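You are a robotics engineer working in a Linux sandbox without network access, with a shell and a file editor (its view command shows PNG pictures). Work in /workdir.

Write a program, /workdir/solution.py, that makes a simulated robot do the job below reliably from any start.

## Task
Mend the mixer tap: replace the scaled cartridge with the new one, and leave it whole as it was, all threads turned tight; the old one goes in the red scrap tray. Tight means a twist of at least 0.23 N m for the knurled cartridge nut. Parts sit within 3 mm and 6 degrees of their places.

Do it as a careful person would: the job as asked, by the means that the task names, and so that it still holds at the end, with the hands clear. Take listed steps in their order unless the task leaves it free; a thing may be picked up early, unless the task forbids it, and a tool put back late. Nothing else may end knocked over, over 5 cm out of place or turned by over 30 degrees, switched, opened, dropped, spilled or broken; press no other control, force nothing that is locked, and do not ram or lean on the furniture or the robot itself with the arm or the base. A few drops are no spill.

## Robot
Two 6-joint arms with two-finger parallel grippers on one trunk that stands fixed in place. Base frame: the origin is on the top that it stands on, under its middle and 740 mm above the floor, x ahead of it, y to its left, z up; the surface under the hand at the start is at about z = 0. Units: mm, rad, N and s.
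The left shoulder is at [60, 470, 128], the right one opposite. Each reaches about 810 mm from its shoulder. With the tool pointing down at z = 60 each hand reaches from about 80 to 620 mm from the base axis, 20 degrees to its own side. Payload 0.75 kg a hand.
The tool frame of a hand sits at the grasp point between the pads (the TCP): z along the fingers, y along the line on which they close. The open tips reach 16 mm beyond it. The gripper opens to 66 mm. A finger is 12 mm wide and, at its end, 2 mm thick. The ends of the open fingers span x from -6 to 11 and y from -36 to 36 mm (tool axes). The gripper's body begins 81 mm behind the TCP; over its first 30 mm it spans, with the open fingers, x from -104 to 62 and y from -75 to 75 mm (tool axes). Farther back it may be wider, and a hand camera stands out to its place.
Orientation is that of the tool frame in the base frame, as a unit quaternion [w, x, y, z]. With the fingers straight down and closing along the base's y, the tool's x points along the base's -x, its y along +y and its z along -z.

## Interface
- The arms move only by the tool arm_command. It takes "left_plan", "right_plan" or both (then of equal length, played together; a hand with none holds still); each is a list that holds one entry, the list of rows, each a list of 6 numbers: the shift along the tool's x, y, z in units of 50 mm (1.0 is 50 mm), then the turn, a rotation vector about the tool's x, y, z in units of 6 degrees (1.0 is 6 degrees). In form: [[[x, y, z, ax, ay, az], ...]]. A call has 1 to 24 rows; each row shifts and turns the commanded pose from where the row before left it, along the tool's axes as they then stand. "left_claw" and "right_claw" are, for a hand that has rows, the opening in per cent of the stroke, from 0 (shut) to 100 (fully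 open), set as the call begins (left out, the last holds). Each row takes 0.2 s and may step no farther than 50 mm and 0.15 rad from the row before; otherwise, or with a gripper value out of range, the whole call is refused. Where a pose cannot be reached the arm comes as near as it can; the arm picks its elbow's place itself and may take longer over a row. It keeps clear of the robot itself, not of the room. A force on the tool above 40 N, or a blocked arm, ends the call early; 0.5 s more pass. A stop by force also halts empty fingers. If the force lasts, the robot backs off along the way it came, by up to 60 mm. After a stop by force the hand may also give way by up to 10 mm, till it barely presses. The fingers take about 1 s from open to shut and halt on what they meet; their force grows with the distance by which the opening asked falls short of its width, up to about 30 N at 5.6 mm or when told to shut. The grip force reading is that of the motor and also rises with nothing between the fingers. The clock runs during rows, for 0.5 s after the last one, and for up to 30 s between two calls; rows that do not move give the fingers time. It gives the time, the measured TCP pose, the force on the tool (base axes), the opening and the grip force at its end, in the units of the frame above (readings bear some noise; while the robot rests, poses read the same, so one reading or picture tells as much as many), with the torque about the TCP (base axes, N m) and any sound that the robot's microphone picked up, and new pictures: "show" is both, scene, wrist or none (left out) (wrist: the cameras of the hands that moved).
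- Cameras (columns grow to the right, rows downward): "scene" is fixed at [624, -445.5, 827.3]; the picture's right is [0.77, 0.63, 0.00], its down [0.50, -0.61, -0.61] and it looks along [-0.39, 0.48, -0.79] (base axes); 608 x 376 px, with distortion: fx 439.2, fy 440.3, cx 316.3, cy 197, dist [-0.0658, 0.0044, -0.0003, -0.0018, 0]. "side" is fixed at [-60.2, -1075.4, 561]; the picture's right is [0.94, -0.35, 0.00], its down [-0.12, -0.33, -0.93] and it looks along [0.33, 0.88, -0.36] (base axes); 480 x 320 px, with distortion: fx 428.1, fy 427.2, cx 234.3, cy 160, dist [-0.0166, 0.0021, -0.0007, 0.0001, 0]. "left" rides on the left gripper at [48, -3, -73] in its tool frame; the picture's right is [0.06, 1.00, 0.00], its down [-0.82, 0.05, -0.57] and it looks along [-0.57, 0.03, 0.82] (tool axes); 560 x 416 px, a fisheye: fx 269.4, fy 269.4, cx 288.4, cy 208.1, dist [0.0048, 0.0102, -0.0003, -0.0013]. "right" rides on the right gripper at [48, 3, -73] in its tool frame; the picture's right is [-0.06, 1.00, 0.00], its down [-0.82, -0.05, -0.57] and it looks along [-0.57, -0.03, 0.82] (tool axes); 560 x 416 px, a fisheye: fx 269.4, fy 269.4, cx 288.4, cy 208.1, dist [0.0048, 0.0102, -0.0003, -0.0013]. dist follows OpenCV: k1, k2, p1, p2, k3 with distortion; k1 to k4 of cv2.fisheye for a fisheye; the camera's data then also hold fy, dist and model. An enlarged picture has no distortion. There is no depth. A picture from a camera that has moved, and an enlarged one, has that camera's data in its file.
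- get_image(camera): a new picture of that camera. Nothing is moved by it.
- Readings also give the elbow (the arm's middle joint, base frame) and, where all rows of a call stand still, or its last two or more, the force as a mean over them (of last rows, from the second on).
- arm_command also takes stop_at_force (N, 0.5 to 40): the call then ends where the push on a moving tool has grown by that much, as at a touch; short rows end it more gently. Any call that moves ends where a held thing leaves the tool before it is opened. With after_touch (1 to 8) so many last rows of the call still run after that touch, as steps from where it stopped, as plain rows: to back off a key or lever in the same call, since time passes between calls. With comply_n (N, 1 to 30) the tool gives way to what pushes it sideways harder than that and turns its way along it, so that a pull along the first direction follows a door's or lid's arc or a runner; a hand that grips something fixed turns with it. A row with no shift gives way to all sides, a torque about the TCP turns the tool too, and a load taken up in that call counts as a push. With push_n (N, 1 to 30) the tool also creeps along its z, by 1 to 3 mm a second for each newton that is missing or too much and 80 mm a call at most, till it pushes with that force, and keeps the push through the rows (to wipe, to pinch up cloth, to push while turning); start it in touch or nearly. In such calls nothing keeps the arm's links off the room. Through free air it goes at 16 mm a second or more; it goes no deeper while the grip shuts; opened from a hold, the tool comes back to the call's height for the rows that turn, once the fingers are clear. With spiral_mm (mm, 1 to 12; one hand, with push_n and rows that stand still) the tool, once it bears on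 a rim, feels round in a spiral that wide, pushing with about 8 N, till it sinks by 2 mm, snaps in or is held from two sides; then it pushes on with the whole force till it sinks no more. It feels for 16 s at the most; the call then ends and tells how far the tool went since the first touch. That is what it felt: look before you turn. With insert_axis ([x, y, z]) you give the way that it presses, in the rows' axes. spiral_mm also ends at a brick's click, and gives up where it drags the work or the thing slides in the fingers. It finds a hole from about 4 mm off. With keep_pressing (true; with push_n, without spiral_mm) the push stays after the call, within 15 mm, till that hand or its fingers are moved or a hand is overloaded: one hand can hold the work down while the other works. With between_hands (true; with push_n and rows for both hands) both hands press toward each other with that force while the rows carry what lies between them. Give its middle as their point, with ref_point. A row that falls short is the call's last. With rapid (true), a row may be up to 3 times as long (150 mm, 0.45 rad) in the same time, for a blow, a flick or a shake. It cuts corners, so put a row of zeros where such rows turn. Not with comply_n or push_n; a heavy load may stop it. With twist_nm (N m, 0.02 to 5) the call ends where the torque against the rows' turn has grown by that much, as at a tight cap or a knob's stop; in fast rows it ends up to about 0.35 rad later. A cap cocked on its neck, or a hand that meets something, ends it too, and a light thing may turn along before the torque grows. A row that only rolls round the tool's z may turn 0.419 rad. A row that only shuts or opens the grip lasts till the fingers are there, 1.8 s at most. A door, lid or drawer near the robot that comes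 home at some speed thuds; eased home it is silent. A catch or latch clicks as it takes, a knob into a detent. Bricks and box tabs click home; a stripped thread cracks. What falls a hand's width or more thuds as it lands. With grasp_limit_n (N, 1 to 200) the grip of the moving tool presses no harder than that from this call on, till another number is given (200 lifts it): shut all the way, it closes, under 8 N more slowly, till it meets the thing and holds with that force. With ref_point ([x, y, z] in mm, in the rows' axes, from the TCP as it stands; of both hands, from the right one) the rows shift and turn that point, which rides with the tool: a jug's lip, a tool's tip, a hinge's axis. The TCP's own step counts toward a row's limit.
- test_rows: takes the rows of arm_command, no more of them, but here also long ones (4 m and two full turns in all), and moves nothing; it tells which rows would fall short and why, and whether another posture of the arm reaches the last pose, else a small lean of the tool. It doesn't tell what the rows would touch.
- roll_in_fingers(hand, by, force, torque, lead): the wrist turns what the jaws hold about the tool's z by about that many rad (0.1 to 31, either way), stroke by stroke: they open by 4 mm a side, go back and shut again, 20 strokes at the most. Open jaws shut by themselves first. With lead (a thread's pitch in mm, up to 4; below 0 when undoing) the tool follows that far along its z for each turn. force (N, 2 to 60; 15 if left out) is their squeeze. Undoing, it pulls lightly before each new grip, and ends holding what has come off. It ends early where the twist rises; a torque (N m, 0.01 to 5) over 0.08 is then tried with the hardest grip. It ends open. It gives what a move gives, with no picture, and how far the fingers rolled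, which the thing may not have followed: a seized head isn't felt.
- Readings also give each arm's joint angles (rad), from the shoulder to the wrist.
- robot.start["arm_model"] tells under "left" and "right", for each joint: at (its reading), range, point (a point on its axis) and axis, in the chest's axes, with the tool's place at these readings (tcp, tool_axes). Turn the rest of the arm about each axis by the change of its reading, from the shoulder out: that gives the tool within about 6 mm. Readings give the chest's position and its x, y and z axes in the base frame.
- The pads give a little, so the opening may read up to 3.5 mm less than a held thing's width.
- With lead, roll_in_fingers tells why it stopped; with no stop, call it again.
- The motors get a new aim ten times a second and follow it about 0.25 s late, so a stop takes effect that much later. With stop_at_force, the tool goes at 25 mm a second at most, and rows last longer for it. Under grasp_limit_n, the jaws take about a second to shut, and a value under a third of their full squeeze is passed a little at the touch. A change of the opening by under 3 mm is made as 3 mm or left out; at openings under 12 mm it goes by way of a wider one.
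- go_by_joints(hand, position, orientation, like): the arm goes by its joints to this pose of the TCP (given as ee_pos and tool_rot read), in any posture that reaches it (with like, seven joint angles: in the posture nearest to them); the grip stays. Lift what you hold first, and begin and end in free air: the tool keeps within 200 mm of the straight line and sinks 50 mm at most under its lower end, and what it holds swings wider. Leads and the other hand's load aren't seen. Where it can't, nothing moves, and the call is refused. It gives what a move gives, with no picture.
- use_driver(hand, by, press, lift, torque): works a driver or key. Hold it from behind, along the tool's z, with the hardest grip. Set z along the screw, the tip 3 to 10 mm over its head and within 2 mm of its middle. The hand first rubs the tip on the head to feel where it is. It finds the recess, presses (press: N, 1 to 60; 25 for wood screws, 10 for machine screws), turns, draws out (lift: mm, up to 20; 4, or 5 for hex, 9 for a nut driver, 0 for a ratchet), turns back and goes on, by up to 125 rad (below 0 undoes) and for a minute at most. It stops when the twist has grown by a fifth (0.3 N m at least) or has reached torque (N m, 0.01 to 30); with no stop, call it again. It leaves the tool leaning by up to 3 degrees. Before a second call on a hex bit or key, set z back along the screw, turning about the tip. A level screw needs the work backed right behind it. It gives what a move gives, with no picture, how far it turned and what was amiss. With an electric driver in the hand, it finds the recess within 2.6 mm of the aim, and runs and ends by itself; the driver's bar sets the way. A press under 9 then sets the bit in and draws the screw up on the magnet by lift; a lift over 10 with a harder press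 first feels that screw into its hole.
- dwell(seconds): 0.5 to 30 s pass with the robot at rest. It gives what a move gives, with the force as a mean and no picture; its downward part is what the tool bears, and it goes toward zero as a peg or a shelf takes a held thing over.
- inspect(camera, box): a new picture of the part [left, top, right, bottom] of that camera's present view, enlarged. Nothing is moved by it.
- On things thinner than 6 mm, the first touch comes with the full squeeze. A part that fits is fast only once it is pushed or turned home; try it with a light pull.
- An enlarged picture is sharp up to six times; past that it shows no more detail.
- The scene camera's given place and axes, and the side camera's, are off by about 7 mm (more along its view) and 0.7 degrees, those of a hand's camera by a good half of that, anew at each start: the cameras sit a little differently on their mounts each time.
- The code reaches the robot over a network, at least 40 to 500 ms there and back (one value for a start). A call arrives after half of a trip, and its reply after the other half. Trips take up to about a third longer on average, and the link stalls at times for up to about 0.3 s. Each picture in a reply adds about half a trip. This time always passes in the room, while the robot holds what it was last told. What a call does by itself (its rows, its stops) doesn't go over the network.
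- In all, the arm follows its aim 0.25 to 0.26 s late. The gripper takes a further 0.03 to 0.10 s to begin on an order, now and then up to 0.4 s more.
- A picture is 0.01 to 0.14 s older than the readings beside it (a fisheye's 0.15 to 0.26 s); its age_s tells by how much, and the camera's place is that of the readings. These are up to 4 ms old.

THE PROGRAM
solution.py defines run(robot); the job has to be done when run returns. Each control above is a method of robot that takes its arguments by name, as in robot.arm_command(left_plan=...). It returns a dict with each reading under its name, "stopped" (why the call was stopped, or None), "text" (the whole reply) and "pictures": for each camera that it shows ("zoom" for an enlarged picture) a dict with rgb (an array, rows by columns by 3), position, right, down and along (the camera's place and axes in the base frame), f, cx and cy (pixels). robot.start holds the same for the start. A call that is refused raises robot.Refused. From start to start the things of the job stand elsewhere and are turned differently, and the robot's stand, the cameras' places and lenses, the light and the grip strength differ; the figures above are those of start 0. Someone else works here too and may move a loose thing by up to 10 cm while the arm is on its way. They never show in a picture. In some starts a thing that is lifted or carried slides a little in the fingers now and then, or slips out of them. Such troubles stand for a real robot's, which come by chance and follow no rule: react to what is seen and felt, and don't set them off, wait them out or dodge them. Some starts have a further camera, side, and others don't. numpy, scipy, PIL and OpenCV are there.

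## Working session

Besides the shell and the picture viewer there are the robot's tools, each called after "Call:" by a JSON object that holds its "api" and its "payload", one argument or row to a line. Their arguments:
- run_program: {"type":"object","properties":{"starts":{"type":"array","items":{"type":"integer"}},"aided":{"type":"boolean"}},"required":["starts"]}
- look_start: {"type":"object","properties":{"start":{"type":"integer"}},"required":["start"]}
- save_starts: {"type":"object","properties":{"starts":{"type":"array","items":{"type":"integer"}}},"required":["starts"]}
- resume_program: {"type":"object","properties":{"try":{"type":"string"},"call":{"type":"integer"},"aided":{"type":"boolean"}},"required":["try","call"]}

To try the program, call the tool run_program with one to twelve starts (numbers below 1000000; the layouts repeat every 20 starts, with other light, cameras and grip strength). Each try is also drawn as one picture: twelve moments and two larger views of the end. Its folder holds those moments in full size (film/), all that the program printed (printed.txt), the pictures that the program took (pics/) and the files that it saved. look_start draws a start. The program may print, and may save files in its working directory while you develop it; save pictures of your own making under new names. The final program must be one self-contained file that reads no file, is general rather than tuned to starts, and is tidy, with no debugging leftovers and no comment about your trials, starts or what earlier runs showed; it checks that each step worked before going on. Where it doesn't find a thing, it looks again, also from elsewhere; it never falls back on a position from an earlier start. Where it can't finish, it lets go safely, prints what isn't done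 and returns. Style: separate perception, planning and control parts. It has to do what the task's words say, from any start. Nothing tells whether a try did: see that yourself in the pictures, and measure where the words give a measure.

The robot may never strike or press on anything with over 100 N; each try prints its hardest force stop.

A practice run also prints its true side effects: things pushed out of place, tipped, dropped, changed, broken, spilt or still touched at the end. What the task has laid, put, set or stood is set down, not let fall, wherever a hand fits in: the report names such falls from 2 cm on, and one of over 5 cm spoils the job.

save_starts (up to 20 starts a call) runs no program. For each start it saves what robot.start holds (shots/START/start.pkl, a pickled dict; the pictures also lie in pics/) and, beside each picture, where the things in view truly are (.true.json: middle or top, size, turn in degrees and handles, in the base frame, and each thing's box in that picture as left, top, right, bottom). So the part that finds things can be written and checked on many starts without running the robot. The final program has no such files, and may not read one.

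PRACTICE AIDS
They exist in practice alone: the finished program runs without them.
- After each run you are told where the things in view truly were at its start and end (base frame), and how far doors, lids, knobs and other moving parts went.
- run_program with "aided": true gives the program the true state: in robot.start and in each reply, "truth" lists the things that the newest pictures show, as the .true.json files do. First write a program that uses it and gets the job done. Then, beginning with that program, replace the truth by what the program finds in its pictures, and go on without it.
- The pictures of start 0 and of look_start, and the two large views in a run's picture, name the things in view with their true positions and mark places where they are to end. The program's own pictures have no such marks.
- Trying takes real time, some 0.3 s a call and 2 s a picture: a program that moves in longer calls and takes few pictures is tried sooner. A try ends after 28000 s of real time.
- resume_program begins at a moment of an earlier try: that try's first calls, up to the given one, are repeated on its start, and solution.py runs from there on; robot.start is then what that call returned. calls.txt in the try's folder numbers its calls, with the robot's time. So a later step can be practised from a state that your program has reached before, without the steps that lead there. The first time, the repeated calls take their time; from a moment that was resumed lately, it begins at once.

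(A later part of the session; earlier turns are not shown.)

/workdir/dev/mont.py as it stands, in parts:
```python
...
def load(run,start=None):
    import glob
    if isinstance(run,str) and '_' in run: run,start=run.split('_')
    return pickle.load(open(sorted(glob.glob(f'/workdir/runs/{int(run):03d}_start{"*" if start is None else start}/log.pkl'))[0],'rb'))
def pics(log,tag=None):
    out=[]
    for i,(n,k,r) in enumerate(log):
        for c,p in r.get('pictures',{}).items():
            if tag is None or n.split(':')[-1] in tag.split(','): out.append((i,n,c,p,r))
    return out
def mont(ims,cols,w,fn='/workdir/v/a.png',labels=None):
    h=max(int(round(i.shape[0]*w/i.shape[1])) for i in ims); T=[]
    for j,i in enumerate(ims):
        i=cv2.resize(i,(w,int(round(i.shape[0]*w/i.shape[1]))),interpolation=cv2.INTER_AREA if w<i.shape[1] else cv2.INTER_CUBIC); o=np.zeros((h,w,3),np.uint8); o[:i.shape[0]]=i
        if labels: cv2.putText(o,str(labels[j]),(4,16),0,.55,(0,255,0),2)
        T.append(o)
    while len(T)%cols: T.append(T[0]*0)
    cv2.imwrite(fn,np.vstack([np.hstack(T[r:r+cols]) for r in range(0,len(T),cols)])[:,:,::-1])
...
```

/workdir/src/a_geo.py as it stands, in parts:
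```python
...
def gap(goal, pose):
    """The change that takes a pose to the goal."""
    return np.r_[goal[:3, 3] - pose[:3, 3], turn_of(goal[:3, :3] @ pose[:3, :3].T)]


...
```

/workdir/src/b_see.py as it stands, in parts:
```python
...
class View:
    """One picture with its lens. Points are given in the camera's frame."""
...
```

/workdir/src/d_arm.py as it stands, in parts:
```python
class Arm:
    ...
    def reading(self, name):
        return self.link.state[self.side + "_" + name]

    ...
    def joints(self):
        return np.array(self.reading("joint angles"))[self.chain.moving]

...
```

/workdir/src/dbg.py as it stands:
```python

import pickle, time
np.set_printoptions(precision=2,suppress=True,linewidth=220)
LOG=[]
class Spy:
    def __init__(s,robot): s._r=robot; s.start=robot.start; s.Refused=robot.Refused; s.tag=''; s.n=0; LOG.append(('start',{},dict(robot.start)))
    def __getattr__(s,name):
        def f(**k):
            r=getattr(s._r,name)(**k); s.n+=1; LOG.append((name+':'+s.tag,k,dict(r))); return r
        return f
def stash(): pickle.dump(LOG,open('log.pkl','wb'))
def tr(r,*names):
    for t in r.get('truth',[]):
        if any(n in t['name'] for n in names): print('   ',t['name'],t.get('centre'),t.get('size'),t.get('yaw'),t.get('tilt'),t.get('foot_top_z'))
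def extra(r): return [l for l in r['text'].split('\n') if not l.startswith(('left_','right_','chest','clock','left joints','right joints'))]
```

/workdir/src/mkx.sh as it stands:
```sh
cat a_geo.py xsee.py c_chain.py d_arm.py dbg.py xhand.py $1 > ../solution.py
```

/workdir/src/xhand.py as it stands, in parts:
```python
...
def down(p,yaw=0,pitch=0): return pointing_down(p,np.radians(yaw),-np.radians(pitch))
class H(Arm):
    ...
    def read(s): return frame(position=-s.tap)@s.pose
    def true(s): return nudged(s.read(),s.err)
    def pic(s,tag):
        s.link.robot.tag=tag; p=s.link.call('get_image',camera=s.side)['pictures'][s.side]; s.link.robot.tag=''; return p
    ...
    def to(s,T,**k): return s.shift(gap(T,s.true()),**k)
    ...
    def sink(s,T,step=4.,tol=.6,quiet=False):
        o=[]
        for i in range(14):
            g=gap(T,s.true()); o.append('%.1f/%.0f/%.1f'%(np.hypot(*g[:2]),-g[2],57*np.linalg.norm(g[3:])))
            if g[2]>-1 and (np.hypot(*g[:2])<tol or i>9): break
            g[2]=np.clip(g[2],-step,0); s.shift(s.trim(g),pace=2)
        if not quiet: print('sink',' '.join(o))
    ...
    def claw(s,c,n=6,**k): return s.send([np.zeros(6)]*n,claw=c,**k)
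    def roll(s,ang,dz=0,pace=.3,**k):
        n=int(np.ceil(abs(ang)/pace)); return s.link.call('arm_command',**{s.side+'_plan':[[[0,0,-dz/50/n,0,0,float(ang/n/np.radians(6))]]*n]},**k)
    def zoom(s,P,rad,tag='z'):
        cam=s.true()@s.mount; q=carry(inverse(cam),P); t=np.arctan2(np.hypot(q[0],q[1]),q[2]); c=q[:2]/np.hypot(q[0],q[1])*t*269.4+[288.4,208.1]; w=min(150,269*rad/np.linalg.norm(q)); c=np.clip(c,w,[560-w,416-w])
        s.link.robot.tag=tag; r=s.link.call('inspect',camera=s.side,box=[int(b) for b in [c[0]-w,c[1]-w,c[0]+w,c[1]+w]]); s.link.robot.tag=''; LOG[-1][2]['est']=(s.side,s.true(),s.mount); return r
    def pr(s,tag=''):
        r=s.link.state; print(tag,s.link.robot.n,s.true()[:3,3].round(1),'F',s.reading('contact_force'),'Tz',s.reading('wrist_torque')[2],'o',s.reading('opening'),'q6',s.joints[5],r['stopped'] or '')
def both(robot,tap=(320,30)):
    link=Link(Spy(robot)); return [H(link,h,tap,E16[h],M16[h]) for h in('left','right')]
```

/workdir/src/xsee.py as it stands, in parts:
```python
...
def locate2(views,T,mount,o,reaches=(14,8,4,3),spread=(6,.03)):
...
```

View /workdir/v/a.png

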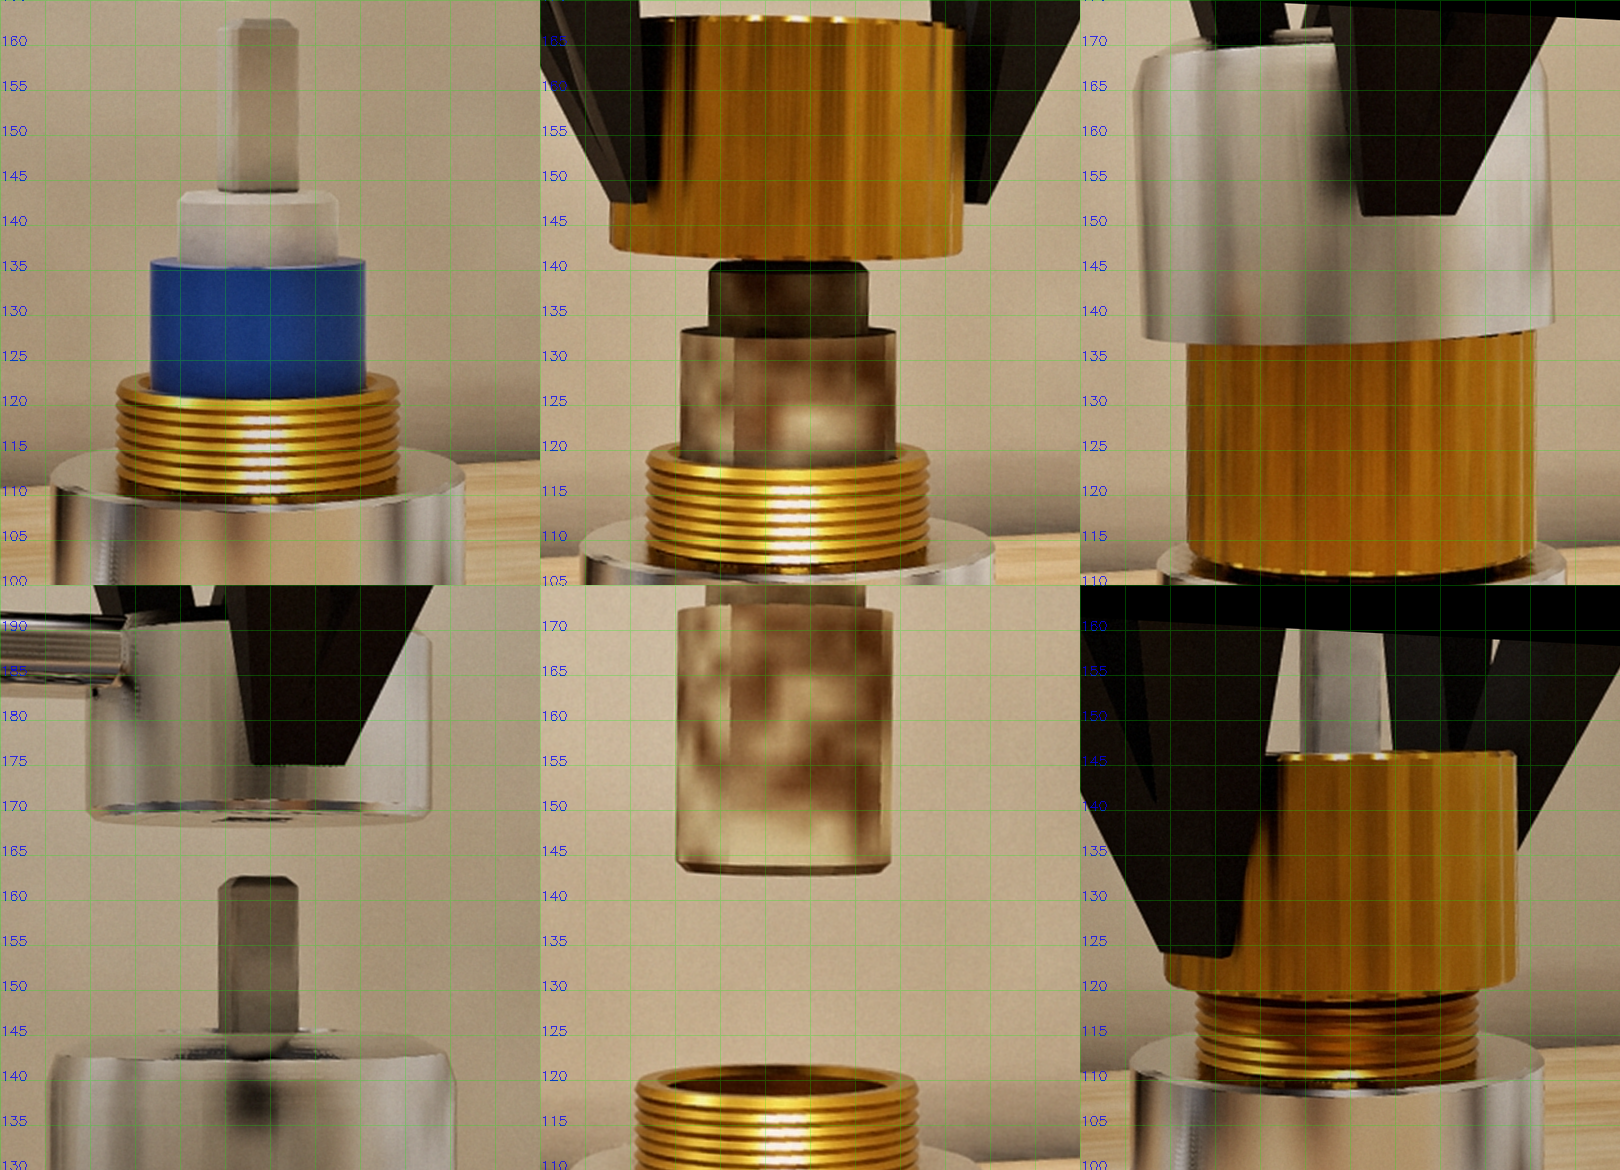

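```bash
cd /workdir/src
cat > e16.py <<'E'
def run(robot):
    L,R=both(robot); O=np.zeros(3)
    def on(P,z,yaw,o=2.5): a=np.radians(yaw); return down(np.array(P)+[o*np.cos(a),o*np.sin(a),z],yaw)
    def shot(h,P,tag):
        v=View(h.pic(tag)); T,f,sd=locate2([v],h.true(),h.mount,h.reading('opening'),spread=(3,.015)); h.err=gap(T,h.read()); LOG[-1][2]['est']=(h.side,T,h.mount); h.zoom(P,55,tag)
    def orbit(P,tag,z,views):
        for yaw,lean,back in views:
            T=down(P,yaw,-lean); T[:3,3]=np.add(P,[0,0,z])-T[:3,2]*back-T[:3,0]*(8 if lean else 0); L.to(T); shot(L,np.add(P,[0,0,z-15]),tag)
    V=[(30,0,45),(-150,0,45),(-105,35,50),(-60,60,50),(-15,35,50)]
    def park(P,z,yaw):
        L.to(on(O,205,yaw),pace=6); L.to(on(P,205,yaw)); L.to(on(P,z+22,yaw)); L.sink(on(P,z,yaw),quiet=True,tol=3); L.claw(100); L.to(on(P,205,yaw))
    try:
        L.to(on(O,215,0)); orbit(O,'s0',162,V); L.to(on(O,205,0)); shot(L,[0,0,150],'s0'); L.sink(on(O,167,0),quiet=True); L.claw(0); park([-60,270,0],30,0); L.to(on(O,205,0))
        orbit(O,'s1',159,V); L.to(on(O,190,0)); L.sink(on(O,138,0),quiet=True); L.claw(0); park([-90,125,0],39,0); L.to(on(O,205,0))
        orbit(O,'s2',159,V); L.to(on(O,175,-60)); shot(L,[0,0,135],'s2')
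        for k in range(4):
            L.claw(78); L.roll(L.joints[5]+2.7,pace=.4); yaw=np.degrees(np.arctan2(-L.true()[1,0],-L.true()[0,0])); L.sink(on(O,133+k*1.3,yaw),quiet=True); L.claw(0); L.pr()
            for j in range(3):
                L.roll(-1.8,.43,pace=.2,ref_point=[2.5,0,0]); L.pr()
        tr(L.zoom([0,0,135],40),'nut','basin'); yaw=np.degrees(np.arctan2(-L.true()[1,0],-L.true()[0,0])); park([55,110,0],33,yaw); L.to(on(O,205,0))
        orbit(O,'s3',159,V); L.to(on(O,190,0),claw=45); L.sink(on(O,161,0),quiet=True); L.claw(0); park([70,260,0],68,0); L.to(on(O,205,0))
        orbit(O,'s4',125,V); L.to(on(O,205,0)); W=[(30,0,45),(-150,0,45),(-60,50,60)]
        for P,t,z in (([55,110,0],'nut',35),([-3,172,0],'new',67),([-90,125,0],'cover',45),([-60,270,0],'lever',45)):
            L.to(on(P,205 if t=='nut' else 140,0)); orbit(np.array(P),t,z+(20 if t!='new' else 0),W)
    finally: stash()
E
sh mkx.sh e16.py
```

```text
(no output)
```

Call:
{"api": "run_program", "payload": {
  "starts": [16],
  "aided": true
}}

```text
start 16: the program ran to its end; ended at 477 s after 305 calls; force stops 3, the hardest at 52 N; side effects: none; picture: runs/020_start16/film.png
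truly, at the start (base frame, mm): new cartridge middle [317.0, 202.0, 38.0], turned -78.0 degrees; cartridge cover middle [320.0, 30.0, 124.0], turned -90.0 degrees; mixer lever middle [291.0, 30.0, 156.0], turned -90.0 degrees; mixer scrap top [255.0, -175.0, 13.0], turned -90.0 degrees; basin mixer tap middle [292.0, 30.0, 63.0], turned -90.0 degrees; red scrap tray middle [255.0, -175.0, 20.0], turned -90.0 degrees; grey work board middle [310.0, 30.0, 11.0], turned -90.0 degrees; tap leaflet middle [591.0, 32.0, 133.0], turned -90.0 degrees
truly, at the end (base frame, mm): new cartridge middle [317.0, 202.0, 38.0], turned -78.0 degrees; cartridge cover middle [320.0, 30.0, 124.0], turned -90.0 degrees; mixer lever middle [291.0, 30.0, 156.0], turned -90.0 degrees; mixer scrap top [255.0, -175.0, 13.0], turned -90.0 degrees; basin mixer tap middle [292.0, 30.0, 63.0], turned -90.0 degrees; grey work board middle [310.0, 30.0, 11.0], turned -90.0 degrees; red scrap tray middle [255.0, -175.0, 20.0], turned -90.0 degrees; tap leaflet middle [591.0, 32.0, 133.0], turned -90.0 degrees
 122 [-10.1   9.1 195.8] F [-0.4, 2.3, 0.0] Tz 0.07 o 0.0 q6 -0.38 
 123 [-10.1   9.2 196.2] F [-4.1, 8.0, -4.3] Tz -0.14 o 0.0 q6 -0.08 
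 124 [-10.5   8.8 196.2] F [-3.6, 8.9, -3.0] Tz -0.09 o 0.0 q6 -0.079 
 125 [ -8.2  10.3 193.9] F [4.1, -10.1, 2.4] Tz 0.12 o 0.0 q6 1.724 
 142 [ -7.    9.1 196.4] F [-0.4, 2.3, -0.3] Tz -0.07 o 0.0 q6 -0.52 
 143 [ -5.3  10.4 195.9] F [0.9, -3.2, 0.0] Tz -0.02 o 0.0 q6 1.265 
 144 [ -6.1  12.5 191. ] F [2.0, -4.5, -2.7] Tz -0.05 o 0.0 q6 3.06 
 145 [ -6.   12.5 191.2] F [1.3, -4.3, -2.0] Tz -0.07 o 0.0 q6 3.06 
 162 [ -8.8   0.9 198.8] F [1.6, -1.8, 1.6] Tz -0.11 o 0.0 q6 -1.365 
 163 [ -8.8   1.1 198.7] F [0.7, -2.3, 3.2] Tz -0.15 o 0.0 q6 -1.361 
 164 [ -8.8   1.1 198.6] F [1.1, -1.3, 2.1] Tz -0.2 o 0.0 q6 -1.36 
 165 [ -9.1   1.4 198.3] F [0.8, -1.3, 2.8] Tz -0.19 o 0.0 q6 -1.36 
 182 [-11.7  -3.8 198.6] F [-2.3, 4.4, -3.1] Tz 0.0 o 0.0 q6 -1.716 
 183 [-11.3  -3.4 198.9] F [-2.3, 5.9, -3.7] Tz 0.01 o 0.0 q6 -1.545 
 184 [-11.3  -3.4 198.9] F [-3.6, 5.9, -3.2] Tz -0.05 o 0.0 q6 -1.545 
 185 [-11.2  -3.5 199. ] F [-2.6, 5.0, -2.1] Tz 0.02 o 0.0 q6 -1.545 
    basin mixer tap [292.0, 30.0, 63.0] [150.0, 167.0, 108.0] -90.0 0 [9.0, 117.0]
```

```bash
cd /workdir/dev; head -12 ../runs/020_start16/printed.txt | cut -c1-200; python3 - <<'E'
from mont import *
np.set_printoptions(precision=1,suppress=True)
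L=load(20)
for i,(n,k,r) in enumerate(L[:34]):
    if n.startswith('arm') or i==0: print(i,len(k.get('left_plan',[[]])[0]),r['left_ee_pos'],r['left_joint angles'],r['left_contact_force'],r['stopped'])
    elif n.startswith('get'): print('   est',r['est'][1][:3,3])
P=pics(L,'s0')
mont([p[3]['rgb'] for p in P[::2]],3,500,labels=[p[0] for p in P[::2]])
E
```

```text
 122 [-10.1   9.1 195.8] F [-0.4, 2.3, 0.0] Tz 0.07 o 0.0 q6 -0.38 
 123 [-10.1   9.2 196.2] F [-4.1, 8.0, -4.3] Tz -0.14 o 0.0 q6 -0.08 
 124 [-10.5   8.8 196.2] F [-3.6, 8.9, -3.0] Tz -0.09 o 0.0 q6 -0.079 
 125 [ -8.2  10.3 193.9] F [4.1, -10.1, 2.4] Tz 0.12 o 0.0 q6 1.724 
 142 [ -7.    9.1 196.4] F [-0.4, 2.3, -0.3] Tz -0.07 o 0.0 q6 -0.52 
 143 [ -5.3  10.4 195.9] F [0.9, -3.2, 0.0] Tz -0.02 o 0.0 q6 1.265 
 144 [ -6.1  12.5 191. ] F [2.0, -4.5, -2.7] Tz -0.05 o 0.0 q6 3.06 
 145 [ -6.   12.5 191.2] F [1.3, -4.3, -2.0] Tz -0.07 o 0.0 q6 3.06 
 162 [ -8.8   0.9 198.8] F [1.6, -1.8, 1.6] Tz -0.11 o 0.0 q6 -1.365 
 163 [ -8.8   1.1 198.7] F [0.7, -2.3, 3.2] Tz -0.15 o 0.0 q6 -1.361 
 164 [ -8.8   1.1 198.6] F [1.1, -1.3, 2.1] Tz -0.2 o 0.0 q6 -1.36 
 165 [ -9.1   1.4 198.3] F [0.8, -1.3, 2.8] Tz -0.19 o 0.0 q6 -1.36 
0 0 [305.9, 178.0, 293.6] [0.871, 0.117, 0.0, 1.204, 0.0, 1.836, 0.867] [-0.3, 0.3, -1.6] None
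1 6 [331.3, 60.3, 226.9] [1.002, 0.52, 0.0, 0.824, -0.04, 1.806, 1.025] [-7.6, 20.7, -2.3] None
2 6 [331.7, 60.0, 226.8] [1.002, 0.524, 0.0, 0.819, -0.042, 1.81, 1.025] [-7.3, 19.3, -3.1] None
   est [ 10.1  32.5 230.8]
5 24 [336.2, 60.1, 222.6] [0.998, 0.522, 0.0, 0.836, -0.051, 1.784, 0.764] [3.5, 5.3, 0.0] None
   est [ 14.1  32.8 226.3]
8 17 [311.2, 37.7, 211.3] [0.843, 0.225, 0.0, 1.468, 0.588, 1.126, -1.189] [0.4, 0.2, 3.3] None
   est [ -7.6  11.3 218.7]
11 9 [300.3, 63.1, 187.1] [1.045, -0.073, 0.0, 2.114, -0.175, 0.106, 0.169] [5.6, -9.1, 0.1] None
   est [-17.8  38.5 190.4]
14 9 [294.3, 29.3, 200.1] [1.274, 0.25, 0.0, 1.454, -0.55, 1.148, 1.133] [-2.8, 11.7, -4.5] None
   est [-26.4   4.3 200.4]
17 7 [298.9, 25.2, 199.4] [1.199, 0.365, 0.0, 1.21, -0.314, 1.374, 1.028] [-8.5, 16.9, -7.2] None
   est [-22.3  -1.3 201.3]
20 13 [299.0, 24.8, 199.7] [1.196, 0.37, 0.0, 1.199, -0.307, 1.382, 1.026] [-8.3, 15.1, -6.2] None
21 13 [299.0, 24.6, 200.0] [1.196, 0.37, 0.0, 1.197, -0.307, 1.382, 1.026] [-6.4, 12.7, -5.0] None
22 13 [299.1, 24.5, 200.1] [1.196, 0.372, 0.0, 1.196, -0.307, 1.382, 1.026] [-6.9, 10.7, -3.0] None
23 13 [299.3, 24.3, 200.2] [1.196, 0.372, 0.0, 1.196, -0.307, 1.384, 1.026] [-5.4, 9.7, -3.7] None
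24 13 [299.4, 24.2, 200.2] [1.196, 0.372, 0.0, 1.194, -0.305, 1.384, 1.026] [-6.4, 8.7, -3.5] None
25 13 [299.7, 24.1, 200.2] [1.196, 0.374, 0.0, 1.194, -0.305, 1.384, 1.026] [-4.0, 8.0, -2.4] None
26 13 [299.8, 24.0, 200.2] [1.194, 0.374, 0.0, 1.192, -0.305, 1.384, 1.026] [-3.9, 6.4, -2.8] None
27 13 [299.9, 23.9, 200.2] [1.194, 0.374, 0.0, 1.192, -0.305, 1.384, 1.026] [-5.1, 5.7, -1.0] None
28 13 [299.9, 23.9, 200.2] [1.194, 0.374, 0.0, 1.192, -0.305, 1.384, 1.026] [-3.8, 6.2, -1.7] None
29 13 [300.0, 23.9, 200.2] [1.194, 0.374, 0.0, 1.192, -0.305, 1.384, 1.026] [-4.1, 4.7, -1.0] None
30 13 [300.0, 23.8, 200.2] [1.194, 0.374, 0.0, 1.192, -0.305, 1.384, 1.026] [-3.5, 5.4, -1.5] None
31 13 [300.1, 23.8, 200.1] [1.194, 0.374, 0.0, 1.19, -0.305, 1.384, 1.026] [-3.0, 4.9, -1.5] None
32 13 [300.1, 23.8, 200.1] [1.194, 0.375, 0.0, 1.19, -0.305, 1.384, 1.026] [-4.3, 4.3, -0.3] None
33 13 [300.2, 23.8, 200.1] [1.194, 0.375, 0.0, 1.19, -0.305, 1.384, 1.026] [-4.0, 5.0, -0.6] None
```

View /workdir/runs/020_start16/film.png

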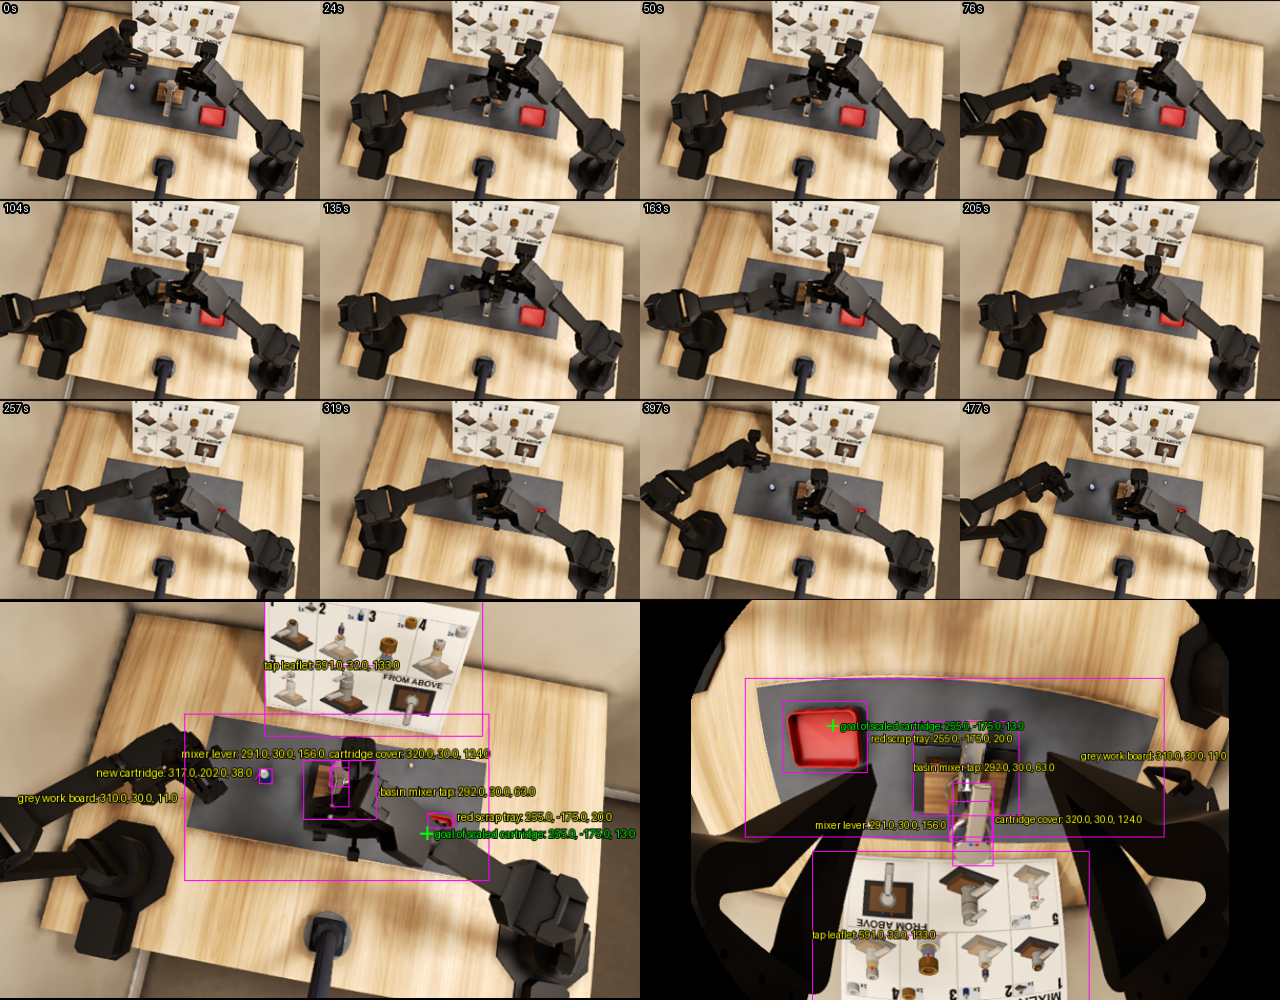

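```bash
cd /workdir/dev; python3 - <<'E'
from mont import *
L=load(20)
for i in (1,5,21): print([l for l in L[i][2]['text'].split('\n') if not l.startswith(('left_','right_','chest'))], [k for k in L[i][2] if not k.startswith(('left_','right_','chest'))])
E
cd ../src; sed -i "s/        L.to(on(O,215,0)); orbit/        R.to(down([-90,-330,230],0)); L.to(on(O,215,0)); orbit/" e16.py; sh mkx.sh e16.py
```

```text
['clock: 1.9', 'left hand out of reach, approached as far as the arm can: row 6 (row 6: the arm would meet the other arm; short by 27.0 mm and 0.0 rad)', "left joints allow a turn about the tool's z of: [4.014, -1.92]"] ['stopped', 'text', 'clock', 'left hand out of reach, approached as far as the arm can', "left joints allow a turn about the tool's z of", 'truth', 'pictures']
['clock: 5.1', 'left hand out of reach, approached as far as the arm can: row 4 (row 4: the arm would meet the other arm; short by 2.0 mm and 0.105 rad)', "left joints allow a turn about the tool's z of: [0.0, -2.269]"] ['stopped', 'text', 'clock', 'left hand out of reach, approached as far as the arm can', "left joints allow a turn about the tool's z of", 'truth', 'pictures']
['clock: 26.9', "left joints allow a turn about the tool's z of: [4.014, -1.92]"] ['stopped', 'text', 'clock', "left joints allow a turn about the tool's z of", 'truth', 'pictures']
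```

Call:
{"api": "run_program", "payload": {
  "starts": [16],
  "aided": true
}}

```text
start 16: the program ran to its end; ended at 395 s after 253 calls; force stops 0; side effects: none; picture: runs/021_start16/film.png
truly, at the start (base frame, mm): new cartridge middle [317.0, 202.0, 38.0], turned -78.0 degrees; cartridge cover middle [320.0, 30.0, 124.0], turned -90.0 degrees; mixer lever middle [291.0, 30.0, 156.0], turned -90.0 degrees; mixer scrap top [255.0, -175.0, 13.0], turned -90.0 degrees; basin mixer tap middle [292.0, 30.0, 63.0], turned -90.0 degrees; red scrap tray middle [255.0, -175.0, 20.0], turned -90.0 degrees; grey work board middle [310.0, 30.0, 11.0], turned -90.0 degrees; tap leaflet middle [591.0, 32.0, 133.0], turned -90.0 degrees
truly, at the end (base frame, mm): new cartridge middle [317.0, 202.0, 38.0], turned -78.0 degrees; cartridge cover middle [228.0, 151.0, 26.0], turned -90.0 degrees; knurled cartridge nut middle [351.0, 234.0, 22.0], turned 67.0 degrees; mixer lever middle [229.0, 297.0, 20.0], turned -89.0 degrees; scaled cartridge middle [392.0, 287.0, 38.0], turned -90.0 degrees; mixer scrap top [255.0, -175.0, 13.0], turned -90.0 degrees; red scrap tray middle [255.0, -175.0, 20.0], turned -90.0 degrees; basin mixer tap middle [294.0, 31.0, 63.0], turned -87.0 degrees; grey work board middle [310.0, 30.0, 11.0], turned -90.0 degrees; tap leaflet middle [591.0, 32.0, 133.0], turned -90.0 degrees
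 113 [ -1.9   1.8 133. ] F [4.5, -8.2, -0.7] Tz 0.06 o 39.6 q6 -2.676 
 114 [ -0.7  -0.1 134.6] F [-3.0, 7.0, -3.5] Tz -0.05 o 39.6 q6 -0.888 
 115 [  4.3   2.4 134.8] F [1.1, 0.4, -1.3] Tz -0.02 o 39.6 q6 0.908 
 116 [  2.3   5.4 135. ] F [0.2, 1.2, -0.2] Tz -0.11 o 39.6 q6 2.712 
 127 [  1.8   3.9 132.6] F [2.9, -5.5, 0.9] Tz 0.06 o 39.6 q6 -2.702 
 128 [  2.3   2.2 133. ] F [-8.9, 16.3, -2.2] Tz -0.08 o 39.3 q6 -0.916 
 129 [  3.6   2.7 133.3] F [0.6, -2.4, 1.4] Tz -0.09 o 39.3 q6 0.869 
 130 [  2.6   4.3 133.8] F [5.6, -8.9, 3.8] Tz -0.01 o 39.3 q6 2.683 
 135 [  2.2   3.3 135.9] F [-3.3, 7.3, 0.6] Tz -0.05 o 39.3 q6 -2.688 
 136 [  2.6   2.2 136.3] F [-7.8, 17.5, -0.5] Tz -0.09 o 39.3 q6 -0.895 
 137 [  3.8   2.6 136.5] F [-2.4, 5.3, 5.8] Tz -0.1 o 39.3 q6 0.895 
 138 [  2.8   3.7 136.7] F [3.8, -4.1, 6.5] Tz -0.06 o 39.3 q6 2.697 
 142 [  1.5   3.5 134.1] F [0.8, 0.8, 1.7] Tz 0.03 o 39.6 q6 -2.686 
 143 [  2.    1.1 134.4] F [-6.7, 15.6, 0.0] Tz -0.06 o 39.6 q6 -0.894 
 144 [  4.5   2.  134.9] F [2.8, -1.1, 3.4] Tz 0.04 o 39.6 q6 0.904 
 145 [  2.8   3.8 134.8] F [6.5, -8.0, 8.6] Tz -0.01 o 39.6 q6 2.7 
    knurled cartridge nut [323.0, 32.0, 126.0] [41.0, 40.0, 26.0] 67.0 1 [112.0, 139.0]
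    basin mixer tap [294.0, 31.0, 63.0] [150.0, 167.0, 108.0] -87.0 0 [9.0, 117.0]
```

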